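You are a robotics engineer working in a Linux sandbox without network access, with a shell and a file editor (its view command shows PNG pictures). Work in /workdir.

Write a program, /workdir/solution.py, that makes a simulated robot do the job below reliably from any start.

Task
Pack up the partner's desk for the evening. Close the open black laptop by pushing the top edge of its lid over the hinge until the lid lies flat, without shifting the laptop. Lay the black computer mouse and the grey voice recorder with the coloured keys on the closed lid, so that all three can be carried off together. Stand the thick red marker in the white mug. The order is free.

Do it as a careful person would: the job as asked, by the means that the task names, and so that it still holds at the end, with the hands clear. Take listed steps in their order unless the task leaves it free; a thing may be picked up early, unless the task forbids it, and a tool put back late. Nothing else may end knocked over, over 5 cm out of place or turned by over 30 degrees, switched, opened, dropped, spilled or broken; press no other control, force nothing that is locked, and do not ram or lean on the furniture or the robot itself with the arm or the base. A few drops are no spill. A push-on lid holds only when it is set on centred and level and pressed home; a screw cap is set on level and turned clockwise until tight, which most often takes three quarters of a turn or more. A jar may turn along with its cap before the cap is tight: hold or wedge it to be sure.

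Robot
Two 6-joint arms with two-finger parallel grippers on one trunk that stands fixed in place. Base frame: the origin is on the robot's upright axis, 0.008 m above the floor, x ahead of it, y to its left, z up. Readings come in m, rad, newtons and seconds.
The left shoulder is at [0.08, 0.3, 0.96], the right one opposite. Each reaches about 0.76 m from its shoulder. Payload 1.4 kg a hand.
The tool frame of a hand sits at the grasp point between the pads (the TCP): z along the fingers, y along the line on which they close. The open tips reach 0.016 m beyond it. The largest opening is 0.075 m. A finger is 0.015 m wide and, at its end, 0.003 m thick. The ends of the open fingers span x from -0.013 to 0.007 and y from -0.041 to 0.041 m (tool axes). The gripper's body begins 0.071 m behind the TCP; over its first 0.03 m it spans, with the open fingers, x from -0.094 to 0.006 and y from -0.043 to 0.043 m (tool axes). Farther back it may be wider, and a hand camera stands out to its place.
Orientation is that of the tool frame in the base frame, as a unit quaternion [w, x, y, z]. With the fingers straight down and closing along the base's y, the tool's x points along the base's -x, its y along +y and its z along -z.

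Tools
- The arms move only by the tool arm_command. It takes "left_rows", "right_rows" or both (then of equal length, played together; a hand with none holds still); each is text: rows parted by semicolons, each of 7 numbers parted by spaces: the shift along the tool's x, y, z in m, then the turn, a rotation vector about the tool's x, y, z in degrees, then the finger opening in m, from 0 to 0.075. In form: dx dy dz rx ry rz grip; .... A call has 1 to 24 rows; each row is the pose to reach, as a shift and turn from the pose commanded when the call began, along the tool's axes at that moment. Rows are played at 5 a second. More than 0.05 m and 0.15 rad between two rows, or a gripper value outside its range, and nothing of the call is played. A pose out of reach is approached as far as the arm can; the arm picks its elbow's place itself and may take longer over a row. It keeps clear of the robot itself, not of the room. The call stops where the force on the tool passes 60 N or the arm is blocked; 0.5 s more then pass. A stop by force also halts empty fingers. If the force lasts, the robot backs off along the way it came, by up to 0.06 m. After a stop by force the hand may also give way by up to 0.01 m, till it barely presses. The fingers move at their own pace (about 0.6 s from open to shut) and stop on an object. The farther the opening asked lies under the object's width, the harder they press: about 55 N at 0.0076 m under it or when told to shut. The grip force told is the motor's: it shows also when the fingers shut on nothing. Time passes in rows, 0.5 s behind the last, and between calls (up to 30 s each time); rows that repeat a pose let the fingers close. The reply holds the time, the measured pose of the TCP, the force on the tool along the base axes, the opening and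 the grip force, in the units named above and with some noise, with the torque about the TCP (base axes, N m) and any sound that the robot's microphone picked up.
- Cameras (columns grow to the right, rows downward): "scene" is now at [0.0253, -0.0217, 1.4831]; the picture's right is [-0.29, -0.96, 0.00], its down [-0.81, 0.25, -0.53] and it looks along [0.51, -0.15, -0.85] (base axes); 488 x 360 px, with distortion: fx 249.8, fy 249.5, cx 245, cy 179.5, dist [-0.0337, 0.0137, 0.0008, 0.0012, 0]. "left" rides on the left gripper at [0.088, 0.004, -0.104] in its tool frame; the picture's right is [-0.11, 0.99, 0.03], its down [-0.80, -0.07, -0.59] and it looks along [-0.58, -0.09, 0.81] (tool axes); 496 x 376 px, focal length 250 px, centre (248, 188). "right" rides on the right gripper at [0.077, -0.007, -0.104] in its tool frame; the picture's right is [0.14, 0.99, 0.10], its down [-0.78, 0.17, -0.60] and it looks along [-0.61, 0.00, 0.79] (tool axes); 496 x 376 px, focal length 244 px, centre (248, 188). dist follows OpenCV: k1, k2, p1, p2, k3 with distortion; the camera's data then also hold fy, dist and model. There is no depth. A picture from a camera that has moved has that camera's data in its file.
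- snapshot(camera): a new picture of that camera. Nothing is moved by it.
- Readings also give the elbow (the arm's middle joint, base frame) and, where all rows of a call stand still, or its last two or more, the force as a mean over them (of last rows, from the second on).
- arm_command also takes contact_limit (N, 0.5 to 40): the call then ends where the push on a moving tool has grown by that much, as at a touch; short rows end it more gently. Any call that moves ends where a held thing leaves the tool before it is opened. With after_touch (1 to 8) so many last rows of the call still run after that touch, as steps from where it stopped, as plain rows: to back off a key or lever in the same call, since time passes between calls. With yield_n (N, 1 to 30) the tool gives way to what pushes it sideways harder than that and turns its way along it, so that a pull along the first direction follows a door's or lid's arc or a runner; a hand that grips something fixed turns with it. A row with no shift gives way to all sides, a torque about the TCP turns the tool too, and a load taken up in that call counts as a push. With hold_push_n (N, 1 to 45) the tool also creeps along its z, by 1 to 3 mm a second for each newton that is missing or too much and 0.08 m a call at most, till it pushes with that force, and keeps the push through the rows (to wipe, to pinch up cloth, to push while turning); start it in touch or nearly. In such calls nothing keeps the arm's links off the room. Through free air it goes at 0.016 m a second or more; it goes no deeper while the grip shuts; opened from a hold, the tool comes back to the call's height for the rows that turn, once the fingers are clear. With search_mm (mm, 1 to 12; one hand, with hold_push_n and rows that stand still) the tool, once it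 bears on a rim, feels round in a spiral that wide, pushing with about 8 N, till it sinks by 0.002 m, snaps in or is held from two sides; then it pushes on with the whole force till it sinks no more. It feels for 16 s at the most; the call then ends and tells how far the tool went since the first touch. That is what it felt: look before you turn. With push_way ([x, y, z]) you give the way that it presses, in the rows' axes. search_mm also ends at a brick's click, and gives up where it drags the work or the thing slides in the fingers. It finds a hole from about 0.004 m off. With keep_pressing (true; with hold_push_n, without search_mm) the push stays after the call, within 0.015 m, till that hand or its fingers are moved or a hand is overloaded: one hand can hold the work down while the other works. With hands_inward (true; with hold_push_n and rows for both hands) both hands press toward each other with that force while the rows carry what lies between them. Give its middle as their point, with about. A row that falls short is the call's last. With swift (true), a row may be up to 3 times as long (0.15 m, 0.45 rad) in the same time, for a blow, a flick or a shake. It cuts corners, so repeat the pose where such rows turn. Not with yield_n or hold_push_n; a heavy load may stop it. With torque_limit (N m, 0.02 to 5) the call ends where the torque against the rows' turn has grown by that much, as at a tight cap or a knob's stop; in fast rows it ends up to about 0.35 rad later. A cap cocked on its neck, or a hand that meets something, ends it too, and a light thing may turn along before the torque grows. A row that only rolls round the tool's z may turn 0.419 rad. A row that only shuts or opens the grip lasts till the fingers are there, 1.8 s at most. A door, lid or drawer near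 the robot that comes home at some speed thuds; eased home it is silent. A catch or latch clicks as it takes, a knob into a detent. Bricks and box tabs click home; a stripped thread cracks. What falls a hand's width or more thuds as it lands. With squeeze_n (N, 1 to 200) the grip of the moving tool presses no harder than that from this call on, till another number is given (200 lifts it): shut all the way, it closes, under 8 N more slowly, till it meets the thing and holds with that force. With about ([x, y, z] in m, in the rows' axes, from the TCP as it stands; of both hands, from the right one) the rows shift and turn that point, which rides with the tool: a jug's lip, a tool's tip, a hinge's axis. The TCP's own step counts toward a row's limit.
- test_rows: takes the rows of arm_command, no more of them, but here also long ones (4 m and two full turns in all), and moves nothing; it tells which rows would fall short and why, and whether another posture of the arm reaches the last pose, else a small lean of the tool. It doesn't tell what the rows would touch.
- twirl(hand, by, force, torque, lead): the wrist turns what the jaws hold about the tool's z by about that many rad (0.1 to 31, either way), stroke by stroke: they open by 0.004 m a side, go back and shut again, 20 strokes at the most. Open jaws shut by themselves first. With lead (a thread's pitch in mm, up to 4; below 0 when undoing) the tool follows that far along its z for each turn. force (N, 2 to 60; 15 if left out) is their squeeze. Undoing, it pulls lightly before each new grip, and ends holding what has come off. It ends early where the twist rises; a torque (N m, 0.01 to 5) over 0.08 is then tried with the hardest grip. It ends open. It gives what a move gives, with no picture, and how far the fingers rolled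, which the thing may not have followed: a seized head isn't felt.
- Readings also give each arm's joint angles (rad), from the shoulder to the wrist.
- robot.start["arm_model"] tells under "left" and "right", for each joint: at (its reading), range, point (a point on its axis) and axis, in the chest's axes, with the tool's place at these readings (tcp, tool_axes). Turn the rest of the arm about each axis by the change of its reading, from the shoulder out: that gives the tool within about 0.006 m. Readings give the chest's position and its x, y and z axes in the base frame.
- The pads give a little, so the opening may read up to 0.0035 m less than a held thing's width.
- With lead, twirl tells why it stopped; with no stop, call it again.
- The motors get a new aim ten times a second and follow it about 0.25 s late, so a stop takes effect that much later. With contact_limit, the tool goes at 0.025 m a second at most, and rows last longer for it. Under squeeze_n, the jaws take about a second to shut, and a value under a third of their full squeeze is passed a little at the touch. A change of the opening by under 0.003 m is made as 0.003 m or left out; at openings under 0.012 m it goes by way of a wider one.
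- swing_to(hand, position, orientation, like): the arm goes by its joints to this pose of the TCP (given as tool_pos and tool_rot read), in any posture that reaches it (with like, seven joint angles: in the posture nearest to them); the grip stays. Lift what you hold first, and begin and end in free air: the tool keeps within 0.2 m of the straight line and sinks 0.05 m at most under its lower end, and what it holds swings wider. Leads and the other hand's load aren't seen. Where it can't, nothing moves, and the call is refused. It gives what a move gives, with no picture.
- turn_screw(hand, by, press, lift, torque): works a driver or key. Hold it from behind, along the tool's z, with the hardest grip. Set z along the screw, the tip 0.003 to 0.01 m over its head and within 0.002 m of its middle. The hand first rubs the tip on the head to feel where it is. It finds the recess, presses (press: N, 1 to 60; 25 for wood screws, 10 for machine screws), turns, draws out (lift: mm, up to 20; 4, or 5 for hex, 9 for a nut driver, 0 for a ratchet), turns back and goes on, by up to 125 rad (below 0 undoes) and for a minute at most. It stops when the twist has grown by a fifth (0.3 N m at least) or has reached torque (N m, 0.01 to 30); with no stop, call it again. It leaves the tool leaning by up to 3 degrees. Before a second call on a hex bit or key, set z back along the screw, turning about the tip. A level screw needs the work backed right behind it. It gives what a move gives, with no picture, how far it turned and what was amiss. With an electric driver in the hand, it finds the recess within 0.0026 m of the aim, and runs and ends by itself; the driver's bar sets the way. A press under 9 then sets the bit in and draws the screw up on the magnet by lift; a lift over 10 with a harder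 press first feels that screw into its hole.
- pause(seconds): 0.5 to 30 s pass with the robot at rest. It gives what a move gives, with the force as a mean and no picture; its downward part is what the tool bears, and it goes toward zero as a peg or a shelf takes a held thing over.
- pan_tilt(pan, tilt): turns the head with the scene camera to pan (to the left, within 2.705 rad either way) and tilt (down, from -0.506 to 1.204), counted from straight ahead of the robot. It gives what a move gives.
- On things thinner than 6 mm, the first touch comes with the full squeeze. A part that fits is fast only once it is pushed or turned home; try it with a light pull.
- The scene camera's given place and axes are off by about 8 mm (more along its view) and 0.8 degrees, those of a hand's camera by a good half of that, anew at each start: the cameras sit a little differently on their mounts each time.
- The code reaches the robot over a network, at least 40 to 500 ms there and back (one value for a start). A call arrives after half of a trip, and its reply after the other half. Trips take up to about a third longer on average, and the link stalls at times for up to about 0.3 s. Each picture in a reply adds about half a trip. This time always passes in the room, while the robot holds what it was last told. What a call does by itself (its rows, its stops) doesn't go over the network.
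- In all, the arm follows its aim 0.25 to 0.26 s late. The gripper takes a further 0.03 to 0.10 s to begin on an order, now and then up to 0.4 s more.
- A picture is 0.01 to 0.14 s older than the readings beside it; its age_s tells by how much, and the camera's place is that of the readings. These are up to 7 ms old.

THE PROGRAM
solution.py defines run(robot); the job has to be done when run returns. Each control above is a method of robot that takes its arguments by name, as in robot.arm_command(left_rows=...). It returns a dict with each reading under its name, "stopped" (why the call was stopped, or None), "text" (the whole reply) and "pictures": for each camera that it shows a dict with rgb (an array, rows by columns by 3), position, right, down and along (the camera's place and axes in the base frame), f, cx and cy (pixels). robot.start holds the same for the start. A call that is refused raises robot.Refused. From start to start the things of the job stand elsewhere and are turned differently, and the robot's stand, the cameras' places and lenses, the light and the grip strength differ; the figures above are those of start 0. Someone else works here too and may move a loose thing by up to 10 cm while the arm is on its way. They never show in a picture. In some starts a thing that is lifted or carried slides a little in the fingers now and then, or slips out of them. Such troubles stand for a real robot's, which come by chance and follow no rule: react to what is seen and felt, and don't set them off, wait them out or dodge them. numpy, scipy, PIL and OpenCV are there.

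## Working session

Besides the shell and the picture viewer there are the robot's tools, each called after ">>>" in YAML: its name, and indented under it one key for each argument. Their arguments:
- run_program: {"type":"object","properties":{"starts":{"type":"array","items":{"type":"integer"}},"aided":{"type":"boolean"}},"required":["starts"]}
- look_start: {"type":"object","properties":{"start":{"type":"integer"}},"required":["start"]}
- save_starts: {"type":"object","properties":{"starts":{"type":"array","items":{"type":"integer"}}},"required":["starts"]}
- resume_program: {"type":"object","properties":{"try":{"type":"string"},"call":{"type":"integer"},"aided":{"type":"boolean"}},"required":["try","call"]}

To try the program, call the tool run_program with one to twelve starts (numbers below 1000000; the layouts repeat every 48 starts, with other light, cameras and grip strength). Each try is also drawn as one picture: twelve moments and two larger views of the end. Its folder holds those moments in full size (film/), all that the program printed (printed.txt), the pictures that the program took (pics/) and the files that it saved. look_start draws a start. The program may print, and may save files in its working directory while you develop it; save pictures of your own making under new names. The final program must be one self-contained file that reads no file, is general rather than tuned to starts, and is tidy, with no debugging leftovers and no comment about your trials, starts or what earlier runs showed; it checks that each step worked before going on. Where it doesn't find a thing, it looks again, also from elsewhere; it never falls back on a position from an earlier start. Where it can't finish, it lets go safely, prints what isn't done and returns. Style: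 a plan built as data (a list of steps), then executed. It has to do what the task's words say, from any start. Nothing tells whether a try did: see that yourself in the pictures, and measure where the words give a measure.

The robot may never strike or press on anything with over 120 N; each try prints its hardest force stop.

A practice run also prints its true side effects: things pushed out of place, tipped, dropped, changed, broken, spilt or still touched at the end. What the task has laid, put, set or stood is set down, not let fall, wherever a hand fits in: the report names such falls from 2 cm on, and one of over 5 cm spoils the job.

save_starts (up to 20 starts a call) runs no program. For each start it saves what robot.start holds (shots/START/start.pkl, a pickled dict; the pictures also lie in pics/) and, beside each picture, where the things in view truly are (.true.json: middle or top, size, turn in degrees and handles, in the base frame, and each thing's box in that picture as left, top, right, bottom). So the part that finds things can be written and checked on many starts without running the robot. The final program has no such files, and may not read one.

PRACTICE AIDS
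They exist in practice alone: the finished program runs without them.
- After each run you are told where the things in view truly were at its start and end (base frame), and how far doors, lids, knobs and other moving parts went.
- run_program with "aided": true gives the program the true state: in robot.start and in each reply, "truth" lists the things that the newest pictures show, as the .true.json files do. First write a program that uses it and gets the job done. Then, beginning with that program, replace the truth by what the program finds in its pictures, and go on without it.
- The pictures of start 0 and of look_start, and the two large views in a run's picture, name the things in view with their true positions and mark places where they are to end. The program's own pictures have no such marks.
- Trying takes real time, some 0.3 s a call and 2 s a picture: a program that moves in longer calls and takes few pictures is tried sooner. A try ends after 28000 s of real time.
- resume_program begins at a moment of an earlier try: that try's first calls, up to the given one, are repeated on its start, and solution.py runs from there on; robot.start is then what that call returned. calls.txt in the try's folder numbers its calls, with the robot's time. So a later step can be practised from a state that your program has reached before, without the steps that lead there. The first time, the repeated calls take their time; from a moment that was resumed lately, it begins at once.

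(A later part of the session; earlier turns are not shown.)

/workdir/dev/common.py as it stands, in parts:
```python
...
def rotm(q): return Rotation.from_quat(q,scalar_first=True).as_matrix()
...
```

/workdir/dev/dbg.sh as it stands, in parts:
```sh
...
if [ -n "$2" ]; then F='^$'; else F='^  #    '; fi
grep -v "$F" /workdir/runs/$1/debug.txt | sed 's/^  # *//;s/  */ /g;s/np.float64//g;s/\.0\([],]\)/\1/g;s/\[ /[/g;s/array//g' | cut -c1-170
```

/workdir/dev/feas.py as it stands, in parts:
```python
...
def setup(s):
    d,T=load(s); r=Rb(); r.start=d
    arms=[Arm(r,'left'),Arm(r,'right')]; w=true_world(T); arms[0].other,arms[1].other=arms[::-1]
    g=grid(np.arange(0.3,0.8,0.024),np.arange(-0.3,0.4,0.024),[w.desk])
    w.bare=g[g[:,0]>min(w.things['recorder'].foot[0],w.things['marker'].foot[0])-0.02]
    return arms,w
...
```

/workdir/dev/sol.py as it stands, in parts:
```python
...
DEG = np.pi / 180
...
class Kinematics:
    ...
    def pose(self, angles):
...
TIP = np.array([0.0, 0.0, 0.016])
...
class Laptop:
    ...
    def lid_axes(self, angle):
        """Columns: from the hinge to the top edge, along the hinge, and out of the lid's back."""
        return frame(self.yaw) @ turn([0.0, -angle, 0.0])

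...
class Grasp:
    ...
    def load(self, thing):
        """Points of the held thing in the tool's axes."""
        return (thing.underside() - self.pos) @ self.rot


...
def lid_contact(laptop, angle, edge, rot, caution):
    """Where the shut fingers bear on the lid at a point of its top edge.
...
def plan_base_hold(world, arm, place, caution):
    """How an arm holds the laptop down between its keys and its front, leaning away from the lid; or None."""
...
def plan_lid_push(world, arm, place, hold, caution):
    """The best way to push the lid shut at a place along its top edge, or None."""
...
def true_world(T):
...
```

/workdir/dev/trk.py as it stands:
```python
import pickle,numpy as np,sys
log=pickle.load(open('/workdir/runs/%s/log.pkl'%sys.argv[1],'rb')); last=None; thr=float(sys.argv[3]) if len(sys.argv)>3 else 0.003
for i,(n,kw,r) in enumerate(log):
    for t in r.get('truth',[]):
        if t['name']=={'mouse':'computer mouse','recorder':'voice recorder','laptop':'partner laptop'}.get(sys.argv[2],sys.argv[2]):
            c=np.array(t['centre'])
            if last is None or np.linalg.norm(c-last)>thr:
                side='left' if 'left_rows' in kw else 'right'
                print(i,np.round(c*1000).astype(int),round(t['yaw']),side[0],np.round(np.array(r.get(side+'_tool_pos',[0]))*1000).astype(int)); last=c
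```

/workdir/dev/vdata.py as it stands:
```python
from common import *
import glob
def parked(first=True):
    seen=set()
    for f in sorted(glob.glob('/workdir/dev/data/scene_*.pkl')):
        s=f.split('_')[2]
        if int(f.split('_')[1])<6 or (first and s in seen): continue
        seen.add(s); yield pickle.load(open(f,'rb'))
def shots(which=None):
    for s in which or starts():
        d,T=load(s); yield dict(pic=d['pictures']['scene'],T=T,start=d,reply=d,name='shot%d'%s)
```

>>> run_program:
  starts: [63,49,50,54,55,57,60,67,76,77]
  aided: true

```text
start 63: the program ran to its end; ended at 474 s after 421 calls; force stops 0; side effects: none; picture: runs/041_start63/film.png
truly, at the start (base frame, m): partner laptop lid middle [0.519, -0.221, 0.892], turned to 101.0 degrees (shut 0.0, open 105.0); computer mouse middle [0.679, 0.148, 0.771], turned -156.0 degrees; partner laptop middle [0.656, -0.173, 0.76], turned 109.0 degrees; voice recorder middle [0.589, 0.135, 0.763], turned -8.0 degrees; marker middle [0.519, 0.171, 0.761], turned -86.0 degrees; mug middle [0.644, 0.323, 0.8], turned 28.0 degrees; partner laptop power key middle [0.515, -0.064, 0.767], slid to -0.0 (shut 0.0, open 0.002); voice recorder stop key middle [0.586, 0.109, 0.776], slid to -0.0 (shut 0.0, open 0.002); voice recorder play key middle [0.583, 0.087, 0.776], slid to -0.0 (shut 0.0, open 0.002); partner laptop print key middle [0.566, -0.047, 0.767], slid to -0.0 (shut 0.0, open 0.002)
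truly, at the end (base frame, m): partner laptop lid middle [0.657, -0.173, 0.774], turned to -0.0 degrees (shut 0.0, open 105.0); computer mouse middle [0.588, -0.119, 0.796], turned -128.0 degrees; partner laptop middle [0.656, -0.173, 0.76], turned 109.0 degrees; voice recorder middle [0.704, -0.269, 0.788], turned 109.0 degrees; marker middle [0.638, 0.311, 0.822], turned -31.0 degrees; mug middle [0.645, 0.324, 0.8], turned 28.0 degrees
truly, parts that move: partner laptop lid turns from 0 (shut) to 105 (open) degrees: 101 at the start, -0 to 101 on the way, -0 at the end; partner laptop power key slides from 0 (shut) to 2 (open) mm: -0 at the start, -0 to -0 on the way, -0 at the end; voice recorder stop key slides from 0 (shut) to 2 (open) mm: -0 at the start, -0 to -0 on the way, -0 at the end; voice recorder play key slides from 0 (shut) to 2 (open) mm: -0 at the start, -0 to -0 on the way, -0 at the end; partner laptop print key slides from 0 (shut) to 2 (open) mm: -0 at the start, -0 to -0 on the way, -0 at the end; voice recorder record key slides from 0 (shut) to 2 (open) mm: -0 at the start, -0 to -0 on the way, -0 at the end
The desk is packed up.

start 49: the program ran to its end; ended at 344 s after 250 calls; force stops 0; side effects: none; picture: runs/041_start49/film.png
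truly, at the start (base frame, m): partner laptop lid middle [0.542, -0.172, 0.88], turned to 101.3 degrees (shut 0.0, open 105.0); computer mouse middle [0.561, 0.169, 0.758], turned -84.0 degrees; partner laptop middle [0.513, -0.029, 0.748], turned -169.0 degrees; voice recorder middle [0.39, 0.162, 0.751], turned -79.0 degrees; marker middle [0.385, 0.238, 0.749], turned 20.0 degrees; mug middle [0.498, 0.31, 0.788], turned -179.0 degrees; voice recorder record key middle [0.386, 0.162, 0.764], slid to -0.0 (shut 0.0, open 0.002); voice recorder stop key middle [0.364, 0.157, 0.764], slid to -0.0 (shut 0.0, open 0.002); partner laptop power key middle [0.386, -0.154, 0.755], slid to -0.0 (shut 0.0, open 0.002); voice recorder play key middle [0.343, 0.153, 0.764], slid to -0.0 (shut 0.0, open 0.002); partner laptop print key middle [0.375, -0.102, 0.755], slid to -0.0 (shut 0.0, open 0.002); court diary middle [0.788, 0.299, 0.78], turned -76.0 degrees; summons sheet middle [0.687, 0.561, 0.741], its own corners [[0.519, 0.631, 0.741], [0.564, 0.426, 0.741], [0.854, 0.49, 0.741], [0.809, 0.695, 0.74]], 100% lying open; paper stack middle [0.817, 0.3, 0.754], turned -76.0 degrees
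truly, at the end (base frame, m): partner laptop lid middle [0.513, -0.028, 0.762], turned to -0.0 degrees (shut 0.0, open 105.0); computer mouse middle [0.423, -0.056, 0.783], turned -161.0 degrees; partner laptop middle [0.513, -0.029, 0.748], turned -169.0 degrees; voice recorder middle [0.564, -0.018, 0.776], turned -34.0 degrees; marker middle [0.526, 0.32, 0.816], turned 140.0 degrees; mug middle [0.5, 0.308, 0.788], turned -180.0 degrees
truly, parts that move: partner laptop lid turns from 0 (shut) to 105 (open) degrees: 101.3 at the start, -0 to 101.3 on the way, -0 at the end; voice recorder record key slides from 0 (shut) to 2 (open) mm: -0 at the start, -0 to -0 on the way, -0 at the end; voice recorder stop key slides from 0 (shut) to 2 (open) mm: -0 at the start, -0 to -0 on the way, -0 at the end; partner laptop power key slides from 0 (shut) to 2 (open) mm: -0 at the start, -0 to -0 on the way, -0 at the end; voice recorder play key slides from 0 (shut) to 2 (open) mm: -0 at the start, -0 to -0 on the way, -0 at the end; partner laptop print key slides from 0 (shut) to 2 (open) mm: -0 at the start, -0 to -0 on the way, -0 at the end
The desk is packed up.

start 50: the program ran to its end; ended at 472 s after 286 calls; force stops 0; side effects: none; picture: runs/041_start50/film.png
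truly, at the start (base frame, m): partner laptop lid middle [0.515, -0.251, 0.894], turned to 104.7 degrees (shut 0.0, open 105.0); computer mouse middle [0.642, 0.13, 0.775], turned -171.0 degrees; partner laptop middle [0.664, -0.223, 0.764], turned 101.0 degrees; voice recorder middle [0.464, 0.117, 0.767], turned 85.0 degrees; marker middle [0.509, 0.232, 0.765], turned -73.0 degrees; mug middle [0.605, 0.26, 0.804], turned 138.0 degrees; voice recorder record key middle [0.468, 0.117, 0.78], slid to -0.0 (shut 0.0, open 0.002); voice recorder stop key middle [0.49, 0.115, 0.78], slid to -0.0 (shut 0.0, open 0.002); voice recorder play key middle [0.512, 0.113, 0.78], slid to -0.0 (shut 0.0, open 0.002); partner laptop print key middle [0.594, -0.084, 0.771], slid to -0.0 (shut 0.0, open 0.002)
truly, at the end (base frame, m): partner laptop lid middle [0.665, -0.223, 0.778], turned to -0.0 degrees (shut 0.0, open 105.0); computer mouse middle [0.623, -0.143, 0.8], turned 107.0 degrees; partner laptop middle [0.664, -0.223, 0.764], turned 101.0 degrees; voice recorder middle [0.67, -0.265, 0.792], turned 101.0 degrees; marker middle [0.624, 0.257, 0.826], turned -110.0 degrees; mug middle [0.607, 0.26, 0.804], turned 138.0 degrees
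truly, parts that move: partner laptop lid turns from 0 (shut) to 105 (open) degrees: 104.7 at the start, -0 to 104.7 on the way, -0 at the end; voice recorder record key slides from 0 (shut) to 2 (open) mm: -0 at the start, -0 to -0 on the way, -0 at the end; voice recorder stop key slides from 0 (shut) to 2 (open) mm: -0 at the start, -0 to -0 on the way, -0 at the end; voice recorder play key slides from 0 (shut) to 2 (open) mm: -0 at the start, -0 to -0 on the way, -0 at the end; partner laptop print key slides from 0 (shut) to 2 (open) mm: -0 at the start, -0 to -0 on the way, -0 at the end
The desk is packed up.

start 54: the program ran to its end; ended at 387 s after 279 calls; force stops 0; side effects: none; picture: runs/041_start54/film.png
truly, at the start (base frame, m): partner laptop lid middle [0.564, -0.341, 0.893], turned to 105.0 degrees (shut 0.0, open 105.0); computer mouse middle [0.634, 0.069, 0.773], turned 165.0 degrees; partner laptop middle [0.54, -0.19, 0.762], turned -171.0 degrees; voice recorder middle [0.468, 0.071, 0.766], turned 104.0 degrees; marker middle [0.492, 0.277, 0.764], turned 90.0 degrees; mug middle [0.656, 0.206, 0.802], turned 92.0 degrees; partner laptop power key middle [0.408, -0.309, 0.769], slid to -0.0 (shut 0.0, open 0.002); partner laptop print key middle [0.399, -0.256, 0.769], slid to -0.0 (shut 0.0, open 0.002); voice recorder record key middle [0.472, 0.071, 0.779], slid to -0.0 (shut 0.0, open 0.002); voice recorder stop key middle [0.493, 0.077, 0.779], slid to -0.0 (shut 0.0, open 0.002); voice recorder play key middle [0.514, 0.082, 0.779], slid to -0.0 (shut 0.0, open 0.002); summons sheet middle [0.791, 0.449, 0.755], its own corners [[0.631, 0.535, 0.756], [0.657, 0.327, 0.756], [0.951, 0.363, 0.756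], [0.926, 0.571, 0.755]], 100% lying open
truly, at the end (base frame, m): partner laptop lid middle [0.54, -0.189, 0.776], turned to -0.0 degrees (shut 0.0, open 105.0); computer mouse middle [0.43, -0.211, 0.798], turned -171.0 degrees; partner laptop middle [0.54, -0.19, 0.762], turned -171.0 degrees; voice recorder middle [0.582, -0.193, 0.79], turned 142.0 degrees; marker middle [0.66, 0.197, 0.825], turned 52.0 degrees; mug middle [0.656, 0.206, 0.802], turned 92.0 degrees
truly, parts that move: partner laptop lid turns from 0 (shut) to 105 (open) degrees: 105 at the start, -0 to 107.4 on the way, -0 at the end; partner laptop power key slides from 0 (shut) to 2 (open) mm: -0 at the start, -0 to -0 on the way, -0 at the end; partner laptop print key slides from 0 (shut) to 2 (open) mm: -0 at the start, -0 to -0 on the way, -0 at the end; voice recorder record key slides from 0 (shut) to 2 (open) mm: -0 at the start, -0 to -0 on the way, -0 at the end; voice recorder stop key slides from 0 (shut) to 2 (open) mm: -0 at the start, -0 to -0 on the way, -0 at the end; voice recorder play key slides from 0 (shut) to 2 (open) mm: -0 at the start, -0 to -0 on the way, -0 at the end
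The desk is packed up.

start 55: the program ran to its end; ended at 292 s after 223 calls; force stops 0; side effects: none; picture: runs/041_start55/film.png
truly, at the start (base frame, m): partner laptop lid middle [0.476, -0.271, 0.885], turned to 105.0 degrees (shut 0.0, open 105.0); computer mouse middle [0.591, 0.054, 0.767], turned -90.0 degrees; partner laptop middle [0.49, -0.119, 0.755], turned 175.0 degrees; voice recorder middle [0.408, 0.135, 0.758], turned 91.0 degrees; marker middle [0.416, 0.276, 0.756], turned 173.0 degrees; mug middle [0.549, 0.222, 0.795], turned 63.0 degrees; voice recorder record key middle [0.412, 0.135, 0.771], slid to -0.0 (shut 0.0, open 0.002); voice recorder stop key middle [0.434, 0.135, 0.771], slid to -0.0 (shut 0.0, open 0.002); voice recorder play key middle [0.456, 0.135, 0.771], slid to -0.0 (shut 0.0, open 0.002); partner laptop print key middle [0.337, -0.149, 0.762], slid to -0.0 (shut 0.0, open 0.002); summons sheet middle [0.777, 0.434, 0.748], its own corners [[0.626, 0.535, 0.748], [0.632, 0.325, 0.748], [0.928, 0.333, 0.748], [0.923, 0.543, 0.747]], 100% lying open
truly, at the end (base frame, m): partner laptop lid middle [0.49, -0.118, 0.769], turned to -0.0 degrees (shut 0.0, open 105.0); computer mouse middle [0.558, -0.141, 0.792], turned -116.0 degrees; partner laptop middle [0.49, -0.119, 0.755], turned 175.0 degrees; voice recorder middle [0.397, -0.13, 0.783], turned -5.0 degrees; marker middle [0.556, 0.212, 0.823], turned -169.0 degrees; mug middle [0.55, 0.221, 0.795], turned 63.0 degrees; voice recorder play key middle [0.392, -0.178, 0.796], slid to -0.0 (shut 0.0, open 0.002); voice recorder stop key middle [0.394, -0.156, 0.796], slid to -0.0 (shut 0.0, open 0.002); voice recorder record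 key middle [0.396, -0.134, 0.796], slid to -0.0 (shut 0.0, open 0.002)
truly, parts that move: partner laptop lid turns from 0 (shut) to 105 (open) degrees: 105 at the start, -0 to 105 on the way, -0 at the end; voice recorder record key slides from 0 (shut) to 2 (open) mm: -0 at the start, -0 to -0 on the way, -0 at the end; voice recorder stop key slides from 0 (shut) to 2 (open) mm: -0 at the start, -0 to -0 on the way, -0 at the end; voice recorder play key slides from 0 (shut) to 2 (open) mm: -0 at the start, -0 to -0 on the way, -0 at the end; partner laptop print key slides from 0 (shut) to 2 (open) mm: -0 at the start, -0 to -0 on the way, -0 at the end; partner laptop power key slides from 0 (shut) to 2 (open) mm: -0 at the start, -0 to -0 on the way, -0 at the end
The desk is packed up.

start 57: the program ran to its end; ended at 356 s after 270 calls; force stops 0; side effects: none; picture: runs/041_start57/film.png
truly, at the start (base frame, m): partner laptop lid middle [0.582, -0.206, 0.881], turned to 105.0 degrees (shut 0.0, open 105.0); computer mouse middle [0.643, 0.152, 0.762], turned 75.0 degrees; partner laptop middle [0.585, -0.054, 0.751], turned 179.0 degrees; voice recorder middle [0.477, 0.182, 0.755], turned 10.0 degrees; marker middle [0.443, 0.379, 0.753], turned 77.0 degrees; mug middle [0.526, 0.36, 0.791], turned -150.0 degrees; voice recorder record key middle [0.478, 0.178, 0.768], slid to -0.0 (shut 0.0, open 0.002); partner laptop power key middle [0.434, -0.148, 0.758], slid to -0.0 (shut 0.0, open 0.002); voice recorder stop key middle [0.482, 0.156, 0.768], slid to -0.0 (shut 0.0, open 0.002); voice recorder play key middle [0.485, 0.134, 0.768], slid to -0.0 (shut 0.0, open 0.002); partner laptop print key middle [0.435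, -0.094, 0.758], slid to -0.0 (shut 0.0, open 0.002)
truly, at the end (base frame, m): partner laptop lid middle [0.585, -0.053, 0.765], turned to -0.0 degrees (shut 0.0, open 105.0); computer mouse middle [0.621, -0.038, 0.786], turned 60.0 degrees; partner laptop middle [0.585, -0.054, 0.751], turned 179.0 degrees; voice recorder middle [0.491, -0.057, 0.779], turned -1.0 degrees; marker middle [0.552, 0.379, 0.813], turned 63.0 degrees; mug middle [0.532, 0.361, 0.791], turned -149.0 degrees
truly, parts that move: partner laptop lid turns from 0 (shut) to 105 (open) degrees: 105 at the start, -0 to 105 on the way, -0 at the end; voice recorder record key slides from 0 (shut) to 2 (open) mm: -0 at the start, -0 to -0 on the way, -0 at the end; partner laptop power key slides from 0 (shut) to 2 (open) mm: -0 at the start, -0 to -0 on the way, -0 at the end; voice recorder stop key slides from 0 (shut) to 2 (open) mm: -0 at the start, -0 to -0 on the way, -0 at the end; voice recorder play key slides from 0 (shut) to 2 (open) mm: -0 at the start, -0 to -0 on the way, -0 at the end; partner laptop print key slides from 0 (shut) to 2 (open) mm: -0 at the start, -0 to -0 on the way, -0 at the end
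The desk is packed up.

start 60: the program ran to its end; ended at 358 s after 265 calls; force stops 0; side effects: none; picture: runs/041_start60/film.png
truly, at the start (base frame, m): partner laptop lid middle [0.563, -0.264, 0.897], turned to 105.0 degrees (shut 0.0, open 105.0); computer mouse middle [0.611, 0.129, 0.777], turned -12.0 degrees; partner laptop middle [0.544, -0.112, 0.767], turned -173.0 degrees; voice recorder middle [0.472, 0.114, 0.77], turned 34.0 degrees; marker middle [0.425, 0.328, 0.768], turned 86.0 degrees; mug middle [0.589, 0.285, 0.807], turned 20.0 degrees; partner laptop power key middle [0.408, -0.227, 0.773], slid to -0.0 (shut 0.0, open 0.002); voice recorder record key middle [0.475, 0.111, 0.783], slid to -0.0 (shut 0.0, open 0.002); voice recorder stop key middle [0.487, 0.092, 0.783], slid to -0.0 (shut 0.0, open 0.002); partner laptop print key middle [0.401, -0.174, 0.773], slid to -0.0 (shut 0.0, open 0.002); voice recorder play key middle [0.499, 0.074, 0.783], slid to -0.0 (shut 0.0, open 0.002); summons sheet middle [0.744, 0.496, 0.759], its own corners [[0.577, 0.568, 0.76], [0.621, 0.362, 0.76], [0.911, 0.425, 0.76], [0.867, 0.63, 0.759]], 100% lying open
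truly, at the end (base frame, m): partner laptop lid middle [0.544, -0.111, 0.781], turned to -0.0 degrees (shut 0.0, open 105.0); computer mouse middle [0.604, -0.107, 0.801], turned 143.0 degrees; partner laptop middle [0.544, -0.112, 0.767], turned -173.0 degrees; voice recorder middle [0.459, -0.128, 0.795], turned 8.0 degrees; marker middle [0.578, 0.275, 0.835], turned 8.0 degrees; mug middle [0.596, 0.284, 0.807], turned 20.0 degrees; voice recorder play key middle [0.466, -0.175, 0.807], slid to -0.0 (shut 0.0, open 0.002); voice recorder stop key middle [0.463, -0.154, 0.807], slid to -0.0 (shut 0.0, open 0.002); voice recorder record key middle [0.46, -0.132, 0.807], slid to -0.0 (shut 0.0, open 0.002)
truly, parts that move: partner laptop lid turns from 0 (shut) to 105 (open) degrees: 105 at the start, -0 to 105 on the way, -0 at the end; partner laptop power key slides from 0 (shut) to 2 (open) mm: -0 at the start, -0 to -0 on the way, -0 at the end; voice recorder record key slides from 0 (shut) to 2 (open) mm: -0 at the start, -0 to -0 on the way, -0 at the end; voice recorder stop key slides from 0 (shut) to 2 (open) mm: -0 at the start, -0 to -0 on the way, -0 at the end; partner laptop print key slides from 0 (shut) to 2 (open) mm: -0 at the start, -0 to -0 on the way, -0 at the end; voice recorder play key slides from 0 (shut) to 2 (open) mm: -0 at the start, -0 to -0 on the way, -0 at the end
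Setback: the mouse is no longer where it was seen
The desk is packed up.

start 67: the program ran to its end; ended at 397 s after 334 calls; force stops 0; side effects: none; picture: runs/041_start67/film.png
truly, at the start (base frame, m): partner laptop lid middle [0.498, -0.405, 0.887], turned to 103.9 degrees (shut 0.0, open 105.0); computer mouse middle [0.757, -0.02, 0.768], turned -4.0 degrees; partner laptop middle [0.642, -0.361, 0.756], turned 107.0 degrees; voice recorder middle [0.564, -0.034, 0.759], turned 70.0 degrees; marker middle [0.539, 0.241, 0.757], turned 68.0 degrees; mug middle [0.647, 0.152, 0.796], turned -17.0 degrees; voice recorder record key middle [0.567, -0.035, 0.772], slid to -0.0 (shut 0.0, open 0.002); voice recorder stop key middle [0.588, -0.043, 0.772], slid to -0.0 (shut 0.0, open 0.002); voice recorder play key middle [0.609, -0.05, 0.772], slid to -0.0 (shut 0.0, open 0.002)
truly, at the end (base frame, m): partner laptop lid middle [0.666, -0.336, 0.77], turned to -0.0 degrees (shut 0.0, open 105.0); computer mouse middle [0.627, -0.236, 0.793], turned -88.0 degrees; partner laptop middle [0.665, -0.336, 0.756], turned 97.0 degrees; voice recorder middle [0.671, -0.387, 0.784], turned 94.0 degrees; marker middle [0.64, 0.147, 0.818], turned 124.0 degrees; mug middle [0.653, 0.151, 0.796], turned -18.0 degrees
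truly, parts that move: partner laptop lid turns from 0 (shut) to 105 (open) degrees: 103.9 at the start, -0 to 103.9 on the way, -0 at the end; voice recorder record key slides from 0 (shut) to 2 (open) mm: -0 at the start, -0 to -0 on the way, -0 at the end; voice recorder stop key slides from 0 (shut) to 2 (open) mm: -0 at the start, -0 to -0 on the way, -0 at the end; voice recorder play key slides from 0 (shut) to 2 (open) mm: -0 at the start, -0 to -0 on the way, -0 at the end; partner laptop print key slides from 0 (shut) to 2 (open) mm: -0 at the start, -0 to -0 on the way, -0 at the end; partner laptop power key slides from 0 (shut) to 2 (open) mm: -0 at the start, -0 to -0 on the way, -0 at the end
Setback: the fingers slipped off the lid
The desk is packed up.

start 76: the program ran to its end; ended at 357 s after 277 calls; force stops 0; side effects: none; picture: runs/041_start76/film.png
truly, at the start (base frame, m): partner laptop lid middle [0.548, -0.263, 0.895], turned to 104.2 degrees (shut 0.0, open 105.0); computer mouse middle [0.628, 0.088, 0.777], turned 145.0 degrees; partner laptop middle [0.563, -0.113, 0.764], turned 174.0 degrees; voice recorder middle [0.414, 0.163, 0.768], turned -131.0 degrees; marker middle [0.507, 0.332, 0.766], turned -37.0 degrees; mug middle [0.654, 0.229, 0.804], turned 84.0 degrees; voice recorder play key middle [0.377, 0.194, 0.781], slid to -0.0 (shut 0.0, open 0.002); voice recorder stop key middle [0.394, 0.18, 0.781], slid to -0.0 (shut 0.0, open 0.002); voice recorder record key middle [0.411, 0.165, 0.781], slid to -0.0 (shut 0.0, open 0.002); partner laptop power key middle [0.404, -0.194, 0.771], slid to -0.0 (shut 0.0, open 0.002); partner laptop print key middle [0.41, -0.141, 0.771], slid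 to -0.0 (shut 0.0, open 0.002); summons sheet middle [0.79, 0.438, 0.757], its own corners [[0.629, 0.523, 0.758], [0.656, 0.315, 0.758], [0.95, 0.353, 0.757], [0.923, 0.562, 0.757]], 100% lying open
truly, at the end (base frame, m): partner laptop lid middle [0.563, -0.112, 0.778], turned to -0.0 degrees (shut 0.0, open 105.0); computer mouse middle [0.59, -0.114, 0.801], turned 172.0 degrees; partner laptop middle [0.563, -0.113, 0.764], turned 174.0 degrees; voice recorder middle [0.476, -0.095, 0.792], turned 174.0 degrees; marker middle [0.65, 0.201, 0.826], turned -111.0 degrees; mug middle [0.654, 0.229, 0.804], turned 84.0 degrees
truly, parts that move: partner laptop lid turns from 0 (shut) to 105 (open) degrees: 104.2 at the start, -0 to 104.2 on the way, -0 at the end; voice recorder play key slides from 0 (shut) to 2 (open) mm: -0 at the start, -0 to -0 on the way, -0 at the end; voice recorder stop key slides from 0 (shut) to 2 (open) mm: -0 at the start, -0 to -0 on the way, -0 at the end; voice recorder record key slides from 0 (shut) to 2 (open) mm: -0 at the start, -0 to -0 on the way, -0 at the end; partner laptop power key slides from 0 (shut) to 2 (open) mm: -0 at the start, -0 to -0 on the way, -0 at the end; partner laptop print key slides from 0 (shut) to 2 (open) mm: -0 at the start, -0 to -0 on the way, -0 at the end
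The desk is packed up.

start 77: the program ran to its end; ended at 383 s after 282 calls; force stops 0; side effects: none; picture: runs/041_start77/film.png
truly, at the start (base frame, m): partner laptop lid middle [0.518, -0.396, 0.892], turned to 105.0 degrees (shut 0.0, open 105.0); computer mouse middle [0.611, 0.072, 0.774], turned 163.0 degrees; partner laptop middle [0.518, -0.243, 0.762], turned -180.0 degrees; voice recorder middle [0.461, 0.123, 0.766], turned 169.0 degrees; marker middle [0.481, 0.337, 0.764], turned -116.0 degrees; mug middle [0.622, 0.19, 0.802], turned 23.0 degrees; voice recorder play key middle [0.47, 0.17, 0.779], slid to -0.0 (shut 0.0, open 0.002); voice recorder stop key middle [0.466, 0.149, 0.779], slid to -0.0 (shut 0.0, open 0.002); voice recorder record key middle [0.462, 0.127, 0.779], slid to -0.0 (shut 0.0, open 0.002); partner laptop power key middle [0.369, -0.34, 0.769], slid to -0.0 (shut 0.0, open 0.002); partner laptop print key middle [0.369, -0.286, 0.769], slid to -0.0 (shut 0.0, open 0.002); mobile phone middle [0.453, -0.837, 0.76], turned -92.0 degrees
truly, at the end (base frame, m): partner laptop lid middle [0.518, -0.242, 0.776], turned to -0.0 degrees (shut 0.0, open 105.0); computer mouse middle [0.536, -0.243, 0.799], turned -175.0 degrees; partner laptop middle [0.518, -0.243, 0.762], turned -180.0 degrees; voice recorder middle [0.412, -0.24, 0.79], turned -178.0 degrees; marker middle [0.609, 0.186, 0.831], turned -54.0 degrees; mug middle [0.629, 0.187, 0.802], turned 23.0 degrees; voice recorder record key middle [0.412, -0.236, 0.803], slid to -0.0 (shut 0.0, open 0.002); voice recorder stop key middle [0.411, -0.214, 0.803], slid to -0.0 (shut 0.0, open 0.002); voice recorder play key middle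 [0.41, -0.192, 0.803], slid to -0.0 (shut 0.0, open 0.002)
truly, parts that move: partner laptop lid turns from 0 (shut) to 105 (open) degrees: 105 at the start, -0 to 105 on the way, -0 at the end; voice recorder play key slides from 0 (shut) to 2 (open) mm: -0 at the start, -0 to -0 on the way, -0 at the end; voice recorder stop key slides from 0 (shut) to 2 (open) mm: -0 at the start, -0 to -0 on the way, -0 at the end; voice recorder record key slides from 0 (shut) to 2 (open) mm: -0 at the start, -0 to -0 on the way, -0 at the end; partner laptop power key slides from 0 (shut) to 2 (open) mm: -0 at the start, -0 to -0 on the way, -0 at the end; partner laptop print key slides from 0 (shut) to 2 (open) mm: -0 at the start, -0 to -0 on the way, -0 at the end
The desk is packed up.
```

```bash
cd /workdir; cut -c1-150 runs/041_start67/debug.txt | grep -v "cand\|snap\|red in" | sed -n '/STEP shut/,/STEP lay/p' | head -110; cd dev; python3 trk.py 041_start67 laptop
```

```text
  # STEP shut the laptop
  # plan right 1.3486 None
  # miss 0.003
  #    lid 98 [-0.  2.] [-0.  0.  0.] 0 103.9
  #    lid 96 [-21.  15.] [ 1. -1. -4.] 0 103.9
  #    lid 96 [-15.  12.] [-4. -1. -6.] 1 103.9
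  #    lid 91 [-17.  14.] [-2. -4. -6.] 0 103.8
  #    lid 86 [-18.  27.] [-4. -7. -9.] 0 103.2
  #    lid 81 [-17.  37.] [ -5.  -8. -11.] 0 102.0
  #    lid 75 [-18.  45.] [ -5.  -7. -11.] 0 99.6
  #    lid 72 [-15.  51.] [ -9.  -6. -13.] 0 97.8
Setback: the fingers slipped off the lid
  # survey L(-10,37,-1|0 a98.0/97.8) rec(0,9,-1|3) mug(0,6,-1|-3) mar(5,13,-1|1) mou(3,11,-1|7)
  # STEP shut the laptop
  # plan right 1.174 None
  # miss 0.015
  #    lid 98 [ 3. -2.] [-1.  0. -1.] 1 97.8
  #    lid 92 [-28. -12.] [ 2. -1. -2.] 0 97.8
  #    lid 94 [ 1. -9.] [-9.  3. -8.] 1 97.6
  #    lid 92 [-11. -12.] [-14.   1.  -9.] 0 97.4
  #    lid 91 [-15. -16.] [-5.  0. -9.] 0 96.8
  #    lid 91 [-14. -15.] [-9.  0. -9.] 0 96.0
  #    lid 90 [-14. -15.] [-10.   1.  -9.] 0 95.0
  #    lid 88 [-13. -16.] [-12.   1.  -9.] 0 93.9
  #    lid 87 [-13. -16.] [-12.   1.  -9.] 0 92.7
  #    lid 87 [-13. -16.] [-10.   1.  -8.] 0 91.5
  #    lid 84 [-14. -17.] [-7.  0. -7.] 0 90.8
  #    lid 83 [-13. -15.] [-11.   1.  -8.] 0 89.9
  #    lid 82 [-13. -16.] [-10.   1.  -8.] 1 89.4
  #    lid 81 [-13. -16.] [-12.   1. -10.] 0 88.6
  #    lid 81 [-15. -19.] [ -6.   1. -10.] 1 88.0
  #    lid 78 [-13. -18.] [-13.   1. -10.] 0 86.3
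  #    lid 78 [-16. -21.] [-5.  1. -7.] 0 83.1
  #    lid 77 [-12. -19.] [-11.   1.  -6.] 1 82.2
  #    lid 76 [-14. -17.] [-9.  1. -8.] 0 80.9
  #    lid 74 [-14. -18.] [-7.  1. -7.] 0 79.6
  #    lid 73 [-14. -17.] [-6.  1. -6.] 0 78.2
  #    lid 73 [-12. -16.] [-7.  1. -6.] 1 77.2
  #    lid 71 [-11. -17.] [-9.  1. -7.] 0 76.6
  #    lid 69 [-12. -19.] [-7.  1. -5.] 0 75.3
  #    lid 69 [-10. -18.] [-5.  1. -5.] 1 74.6
  #    lid 69 [ -9. -16.] [-7.  1. -7.] 2 74.4
  #    lid 68 [ -9. -17.] [-8.  1. -8.] 0 73.6
  #    lid 68 [-11. -17.] [-7.  1. -8.] 1 73.5
  #    lid 67 [-11. -17.] [-9.  1. -9.] 0 72.0
  #    lid 66 [-15. -20.] [-4.  1. -8.] 1 71.4
  #    lid 65 [-11. -18.] [-9.  1. -9.] 0 69.7
  #    lid 65 [-18. -19.] [-2.  1. -9.] 0 68.8
  #    lid 64 [-12. -17.] [-8.  1. -8.] 0 67.5
  #    lid 63 [-15. -16.] [-4.  1. -8.] 1 66.9
  #    lid 61 [-13. -15.] [ -7.   1. -11.] 0 66.0
  #    lid 60 [-14. -15.] [ -6.   1. -11.] 0 64.7
  #    lid 59 [-12. -16.] [ -7.   1. -10.] 0 63.5
  #    lid 59 [-11. -16.] [ -7.   1. -12.] 1 63.3
  #    lid 59 [-11. -15.] [ -9.   2. -14.] 2 63.1
  #    lid 59 [-11. -16.] [-10.   2. -16.] 3 62.4
  #    lid 59 [-11. -16.] [-12.   1. -17.] 0 60.2
  #    lid 58 [-11. -16.] [-13.   1. -18.] 0 56.9
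  #    lid 57 [-15. -16.] [ -8.   1. -19.] 0 53.2
  #    lid 42 [-18. -17.] [ -4.   1. -18.] 0 48.8
  #    lid 36 [-41. -21.] [  3.   2. -18.] 0 41.9
  #    lid 32 [-41. -17.] [  4.   2. -20.] 0 37.2
  #    lid 25 [-41. -17.] [  4.   2. -22.] 0 31.1
  #    lid 19 [-39. -17.] [  3.   1. -20.] 0 23.9
  #    lid 12 [-39. -17.] [  3.   2. -19.] 0 17.1
  #    lid 6 [-39. -16.] [  2.   1. -18.] 0 10.8
  #    lid 2 [-37. -14.] [  1.   0. -17.] 0 7.0
  #    lid 0 [-30.  -3.] [  1.  -0. -17.] 0 2.9
  # call 174 ['heard: thud']
  #    lid 0 [-26.   2.] [  3.   0. -18.] 0 0.2
  #    lid 0 [-25.   2.] [  3.   0. -19.] 1 -0.0
  #    lid 0 [-21.   2.] [  3.   0. -21.] 2 -0.0
  #    lid 0 [-16.   2.] [  1.  -0. -20.] 3 -0.0
  #    harder 24 [ 3.  2. -3.] [-5.9, -1.4, 22.7] -0.0
  #    harder 28 [ 6.  3. -6.] [-5.5, -2.2, 24.9] -0.0
  # survey L(-7,24,-1|-0 a0.0/-0.0) rec(0,9,-1|1) mug(0,6,-1|-3) mar(4,11,-1|1) mou(4,10,-1|7)
  # STEP lay the voice recorder on the lid
0 [ 642 -361  756] 107 r [ 269 -585  886]
50 [ 648 -353  756] 105 r [ 432 -244  965]
52 [ 652 -347  756] 102 r [ 443 -230  966]
54 [ 658 -342  756] 100 r [ 460 -216  962]
56 [ 663 -339  756] 98 r [ 481 -203  960]
126 [ 665 -336  756] 97 r [ 570 -208  938]
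```

```bash
cd /workdir; for d in runs/0[1-4]*; do [ -f $d/debug.txt ] && grep -m1 "# plan" $d/debug.txt | grep -q None && echo -n "$d "; done; echo; cut -c1-150 runs/041_start67/debug.txt | grep -v "cand [rm]\|snap\|red in\|sink" | head -22; ls dev/*.py | tr '\n' ' '
```

```text
runs/023_start19 runs/027_start19 runs/029_start19 runs/034_start33 runs/041_start67 
  # STEP find the laptop
  #    cand laptop known 0.0 None
  #    cand laptop 0.4196134
  # survey L(-4,12,2|0 a103.7/103.9) rec(2,8,2|5) mug(1,7,2|-3) mar(7,14,2|0) mou(5,12,2|7)
  # STEP feel the desk's height
  # touch cost left 3.6534 [0.552 0.428] pitch 90
  # tip left left [-2.1  5.1  0. ]
  # desk 0.7475 [0.748, 0.843]
  # tip scene left [ 4.7  3.1 -0. ]
  # touch cost right 7.1724 [ 0.504 -0.124] pitch 78
  # tip right right [ 2.7 -0.8  0. ]
  # desk 0.7458 [0.748, 0.843]
  # tip scene right None
  #    cand laptop known 0.42263237 103.4995
  #    cand laptop 0.34640247
  # survey L(-5,10,-1|0 a103.5/103.9) rec(0,8,-1|5) mug(0,6,-1|-3) mar(4,11,-1|1) mou(3,11,-1|6)
  # STEP shut the laptop
  # plan right 1.3486 None
  # miss 0.003
  #    lid 98 [-0.  2.] [-0.  0.  0.] 0 103.9
  #    lid 96 [-21.  15.] [ 1. -1. -4.] 0 103.9
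  #    lid 96 [-15.  12.] [-4. -1. -6.] 1 103.9
dev/aims.py dev/blocked.py dev/build.py dev/collect.py dev/common.py dev/e1.py dev/e2.py dev/e3.py dev/e4.py dev/e5.py dev/e6.py dev/ed.py dev/endm.py dev/exp1.py dev/exp2.py dev/exp_drag.py dev/exp_fric.py dev/exp_fric2.py dev/exp_fric3.py dev/exp_nip.py dev/eyes_truth.py dev/feas.py dev/feas_lid.py dev/force.py dev/holdlog.py dev/kin.py dev/lap_stat.py dev/lap_stat2.py dev/lap_stat3.py dev/lidlog.py dev/only_lid.py dev/ov.py dev/ov2.py dev/sh1.py dev/shape.py dev/sol.py dev/stiff.py dev/t1.py dev/t2.py dev/t3.py dev/t32.py dev/t4.py dev/tail.py dev/trk.py dev/truth.py dev/tug_map.py dev/vdata.py dev/vt1.py dev/vt10.py dev/vt11.py dev/vt2.py dev/vt3.py dev/vt4.py dev/vt5.py dev/vt6.py dev/vt7.py dev/vt8.py dev/vt9.py 
```

View /workdir/runs/041_start67/film.png

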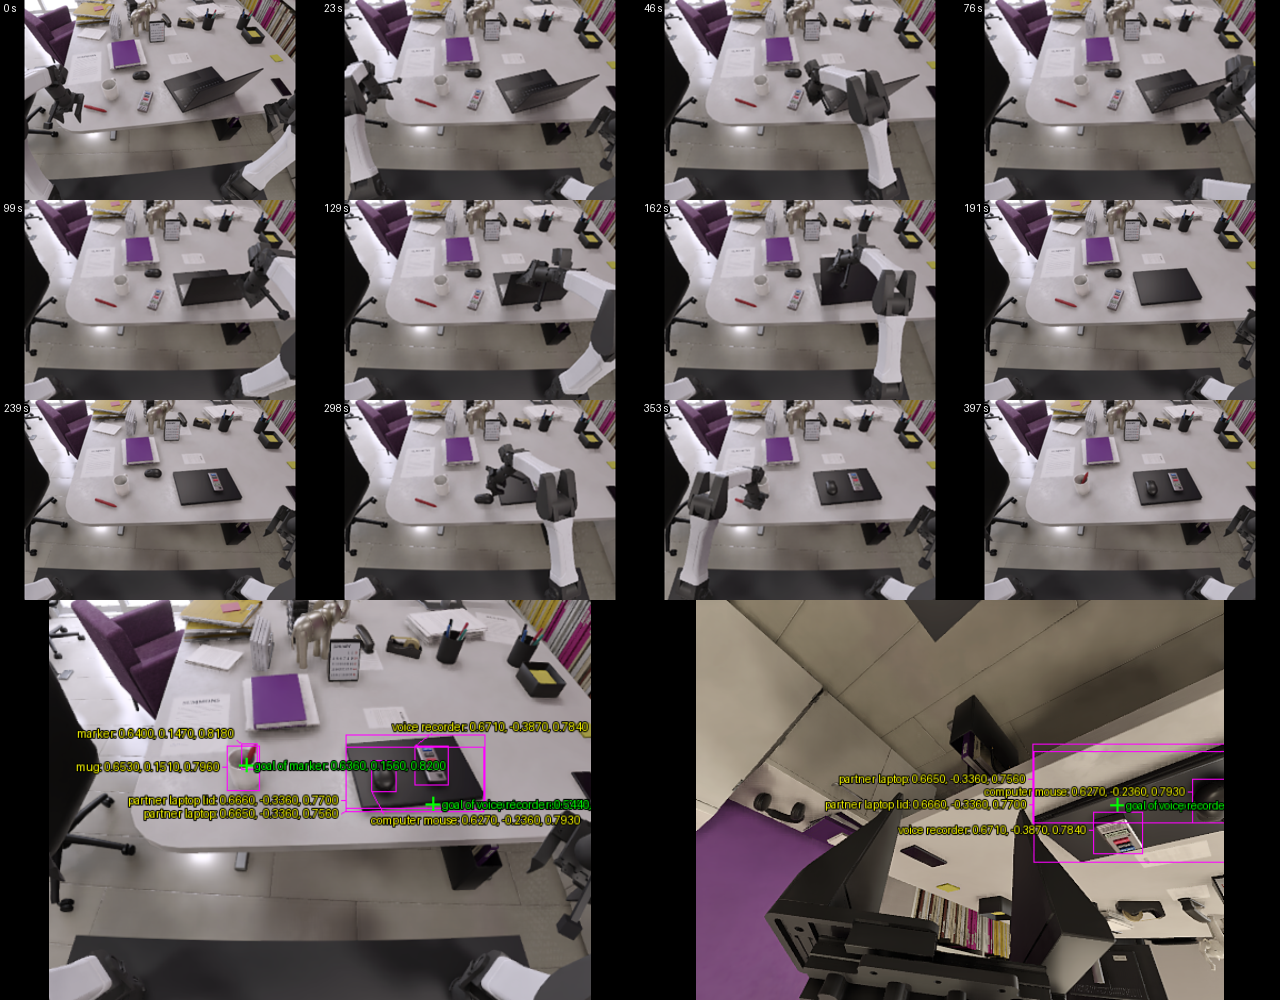

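```bash
cd /workdir/dev; cat lidlog.py | head -30; cat feas_lid.py; cat only_lid.py; cat > ll2.py <<'EOF'
from common import *
import sol,sys
from sol import *
log=pickle.load(open('/workdir/runs/%s/log.pkl'%sys.argv[1],'rb')); T={}; side=sys.argv[2]
for i,(n,k,r) in enumerate(log):
    T.update({t['name']:t for t in r.get('truth',[])})
    if int(sys.argv[3])<=i<=int(sys.argv[4]) and n=='arm_command':
        L=true_world(T).laptop; A=L.lid_axes(L.angle); p=np.array(r[side+'_tool_pos']); R=rotm(r[side+'_tool_rot'])
        print(i,'a%.1f'%(L.angle/DEG),'tip',np.round(((p+R@TIP-L.hinge)@A-[L.LENGTH,0,0])*1000),'z',np.round(R[:,2]@A,2),'y',np.round(R[:,1]@A,2),'F',np.round(np.array(r[side+'_force'])@A))
EOF
python3 ll2.py 041_start67 right 36 80
```

```text
from stiff import *
exec(open('truth.py').read())
f=sys.argv[1]; T={}; hand=sys.argv[4] if len(sys.argv)>4 else 'right'; fm=lambda a,k=0:' '.join('%.*f'%(k,x) for x in a)
for i,h,l,t,J,r in replay('../runs/'+f+'/log.pkl'):
    T.update({t['name']:t for t in r['truth']})
    if h==hand and int(sys.argv[2])<=i<=int(sys.argv[3]):
        L=true_world(T).laptop; A=L.lid_axes(L.angle); R=rotm(r[h+'_tool_rot'])
        F=np.linalg.lstsq(J[:,:3]/(STIFFNESS*SLACK)[:,None],l/SLACK,rcond=None)[0]
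        print(i,'%.1f'%(L.angle/DEG),'tip',fm((r[h+'_tool_pos']+R@TIP-L.hinge)@A*1000),'F',fm(F@A),'rd',fm(-np.array(r[h+'_force'])@A),'lag',fm(l*100),'n',fm(A[:,2]@R,2))
from feas import *
f=lambda a:' '.join('%.0f'%x for x in a)
for s in [int(a) for a in sys.argv[1:]] or starts():
    arms,w=setup(s); t=time.time()
    p=plan_shutting(w,arms); a=p.arm.side[0]; h=p.hold; P=p.path[::24]
    if h: pos,rot=h.arm.kin.pose(h.posture)
    print(s,'%.0fs'%(time.time()-t),a,'%.2f'%p.cost,'min %.0f'%p.caps.min(),'| pitch',f(P[:,1:4].sum(1)/DEG),'| side',f(P[:,4]/DEG),'| roll',f(P[::2,5]/DEG),'| lean',f(p.leans[::24]/DEG),'| H %.0fN until %.0f g%.2f'%(h.force,h.until/DEG,h.grip) if h else 'NOHOLD',h and np.round((pos+rot@TIP-w.laptop.foot)@frame(w.laptop.yaw),3)[:2],h and round(np.degrees(np.arcsin(-rot[2,2]))),flush=True)

PLAN = PLAN[:2]
36 a103.9 tip [ 22.  50. 248.] z [-0.97 -0.22  0.09] y [-0.2   0.55 -0.81] F [ 3. -3. -2.]
38 a103.9 tip [ 39.  67. 167.] z [-0.95 -0.28  0.11] y [-0.26  0.95  0.15] F [-2.  0.  4.]
39 a103.9 tip [ 54. 140.  61.] z [-0.93 -0.37  0.01] y [-0.11  0.29  0.95] F [-1. -2.  1.]
40 a103.9 tip [-32. 141.  82.] z [-0.93 -0.37  0.01] y [-0.11  0.29  0.95] F [ 1.  0. -1.]
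42 a103.9 tip [-32. 142.  32.] z [-0.93 -0.37 -0.05] y [-0.16  0.28  0.95] F [-1. -0.  6.]
44 a103.9 tip [-54. 156.  27.] z [-0.95 -0.3  -0.01] y [-0.1   0.28  0.95] F [-2. -1.  1.]
46 a103.9 tip [-47. 150.  18.] z [-0.92 -0.4   0.02] y [-0.11  0.28  0.95] F [-1. -1. 11.]
48 a103.9 tip [-50. 153.  17.] z [-0.93 -0.37  0.02] y [-0.09  0.29  0.95] F [ 6. -0. 11.]
50 a103.8 tip [-52. 156.  11.] z [-0.94 -0.32 -0.07] y [-0.15  0.24  0.96] F [0. 2. 7.]
52 a103.2 tip [-52. 152.  13.] z [-0.94 -0.33 -0.04] y [-0.12  0.2   0.97] F [ 3.  4. 14.]
54 a102.0 tip [-56. 153.  10.] z [-0.94 -0.32 -0.09] y [-0.15  0.18  0.97] F [ 6.  3. 15.]
56 a99.6 tip [-61. 154.   6.] z [-0.93 -0.32 -0.16] y [-0.21  0.15  0.97] F [ 6.  1. 15.]
58 a97.8 tip [-67. 153.   9.] z [-0.93 -0.33 -0.14] y [-0.2   0.15  0.97] F [13.  2. 16.]
59 a97.8 tip [-65. 152.  11.] z [-0.93 -0.34 -0.14] y [-0.2   0.15  0.97] F [ 1.  1. -1.]
60 a97.8 tip [-43. 150.  19.] z [-0.93 -0.33 -0.15] y [-0.21  0.15  0.97] F [ 1.  3. -5.]
61 a97.8 tip [ -3. 148.  17.] z [-0.93 -0.34 -0.14] y [-0.2   0.15  0.97] F [-3. -1.  4.]
62 a97.8 tip [ -4. -19. 155.] z [-0.97 -0.25 -0.01] y [-0.24  0.93  0.28] F [ 1. -1. -3.]
63 a97.8 tip [ -3. -46. 301.] z [-0.98 -0.2  -0.05] y [-0.11  0.68 -0.72] F [ 1. -3. -1.]
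65 a97.8 tip [ 42. 165.  44.] z [-0.68  0.47 -0.56] y [ 0.63  0.77 -0.12] F [-2.  0.  3.]
66 a97.8 tip [-70. 165.  54.] z [-0.67  0.47 -0.58] y [ 0.63  0.77 -0.1 ] F [ 3. -1. -1.]
68 a97.8 tip [-33. 165.  14.] z [-0.62  0.47 -0.63] y [ 0.64  0.77 -0.04] F [1. 1. 5.]
70 a97.8 tip [-66. 154.  30.] z [-0.74  0.42 -0.52] y [ 0.58  0.8  -0.18] F [-1.  1.  7.]
72 a97.8 tip [-37. 159.   4.] z [-0.59  0.5  -0.63] y [ 0.65  0.76 -0.01] F [ 0. -1. -5.]
74 a97.6 tip [-50. 156.  12.] z [-0.7   0.48 -0.53] y [ 0.63  0.77 -0.14] F [ 9. -1. 14.]
76 a97.4 tip [-55. 151.   9.] z [-0.68  0.46 -0.57] y [ 0.61  0.79 -0.09] F [14.  1. 13.]
78 a96.8 tip [-53. 152.   7.] z [-0.66  0.47 -0.59] y [ 0.61  0.79 -0.07] F [ 9.  2. 17.]
80 a96.0 tip [-54. 152.   6.] z [-0.65  0.47 -0.6 ] y [ 0.61  0.79 -0.06] F [13.  1. 16.]
```

```bash
cd /workdir/dev; cat > fl2.py <<'EOF'
from feas import *
f=lambda a:' '.join('%.0f'%x for x in a)
for s in [int(a) for a in sys.argv[1:]]:
    arms,w=setup(s); L=w.laptop; print(s,L.foot,L.yaw/DEG,[ (a.side,pl) for a in arms for pl in (-.135,-.08,.08,.135) if plan_base_hold(w,a,pl,0)])
    for c in (0,1,2):
      for arm in arms:
        for place in (-.13,0,.13):
            p=plan_lid_push(w,arm,place,None,c)
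            if not p: continue
            rots=arm.kin.pose(p.path)[1]
            sl=[lid_contact(L,a,L.hinge,r[None],c)[2][0]/DEG for a,r in zip(p.arc[:80:16],rots[:80:16])]
            print('  ',c,arm.side,place,'%.2f'%p.cost,'slant',f(sl),'| lean',f(p.leans[:80:16]/DEG))
EOF
python3 fl2.py 19 33; python3 - <<'EOF'
import sys; sys.path.insert(0,'/workdir/dev')
from feas import *
print(sorted([(round(w.laptop.foot[1],2),round(w.laptop.foot[0],2),round(w.laptop.yaw/DEG),s) for s in range(36) for w in [setup(s)[1]]])[:12].__repr__().replace('np.float64',''))
EOF
```

```text
19 [ 0.642 -0.361  0.748] 17.0 [('right', 0.135)]
   0 right -0.13 1.88 slant 44 47 41 43 0 | lean 80 71 53 43 24
   0 right 0 1.56 slant 44 33 18 56 0 | lean 80 69 54 44 24
   0 right 0.13 1.42 slant 78 68 55 41 0 | lean 78 68 55 41 24
   1 right -0.13 2.02 slant 51 40 25 37 0 | lean 79 68 53 34 24
   1 right 0 1.59 slant 107 68 36 55 0 | lean 79 68 54 46 24
   1 right 0.13 1.51 slant 60 41 28 50 0 | lean 79 69 56 41 24
   2 right -0.13 2.15 slant 86 48 69 58 0 | lean 80 68 55 34 24
   2 right 0 1.79 slant 99 74 56 31 0 | lean 79 68 56 43 24
   2 right 0.13 1.55 slant 80 68 61 49 0 | lean 80 68 54 42 24
33 [ 0.628 -0.235  0.752] 12.0 [('left', 0.08), ('left', 0.135)]
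   0 left 0.13 2.52 slant 55 68 35 78 54 | lean 79 68 59 42 30
   0 right -0.13 1.77 slant 56 33 83 58 43 | lean 80 69 59 46 31
   0 right 0 1.71 slant 44 34 22 36 0 | lean 80 70 58 46 24
   0 right 0.13 1.70 slant 44 34 21 45 0 | lean 80 70 57 45 24
   1 left 0.13 2.60 slant 77 41 47 70 0 | lean 77 69 56 42 24
   1 right -0.13 1.80 slant 72 43 39 45 51 | lean 81 71 58 45 32
   1 right 0 1.75 slant 53 41 29 74 69 | lean 81 69 57 46 34
   1 right 0.13 1.78 slant 71 99 85 75 0 | lean 80 71 57 47 24
   2 left 0.13 2.88 slant 72 69 69 39 0 | lean 79 69 56 39 24
   2 right -0.13 1.95 slant 72 63 58 37 0 | lean 79 70 58 44 24
   2 right 0 1.85 slant 80 70 64 58 0 | lean 80 70 57 45 24
   2 right 0.13 1.85 slant 93 84 76 64 0 | lean 80 70 56 44 24
[((-0.36), (0.64), 17, 19), ((-0.3), (0.46), -188, 3), ((-0.3), (0.57), -264, 18), ((-0.28), (0.44), -178, 32), ((-0.26), (0.52), 81, 13), ((-0.24), (0.52), -270, 29), ((-0.24), (0.63), 12, 33), ((-0.23), (0.46), -198, 5), ((-0.22), (0.66), 11, 2), ((-0.19), (0.52), -184, 16), ((-0.19), (0.54), -261, 6), ((-0.19), (0.54), 85, 0)]
```

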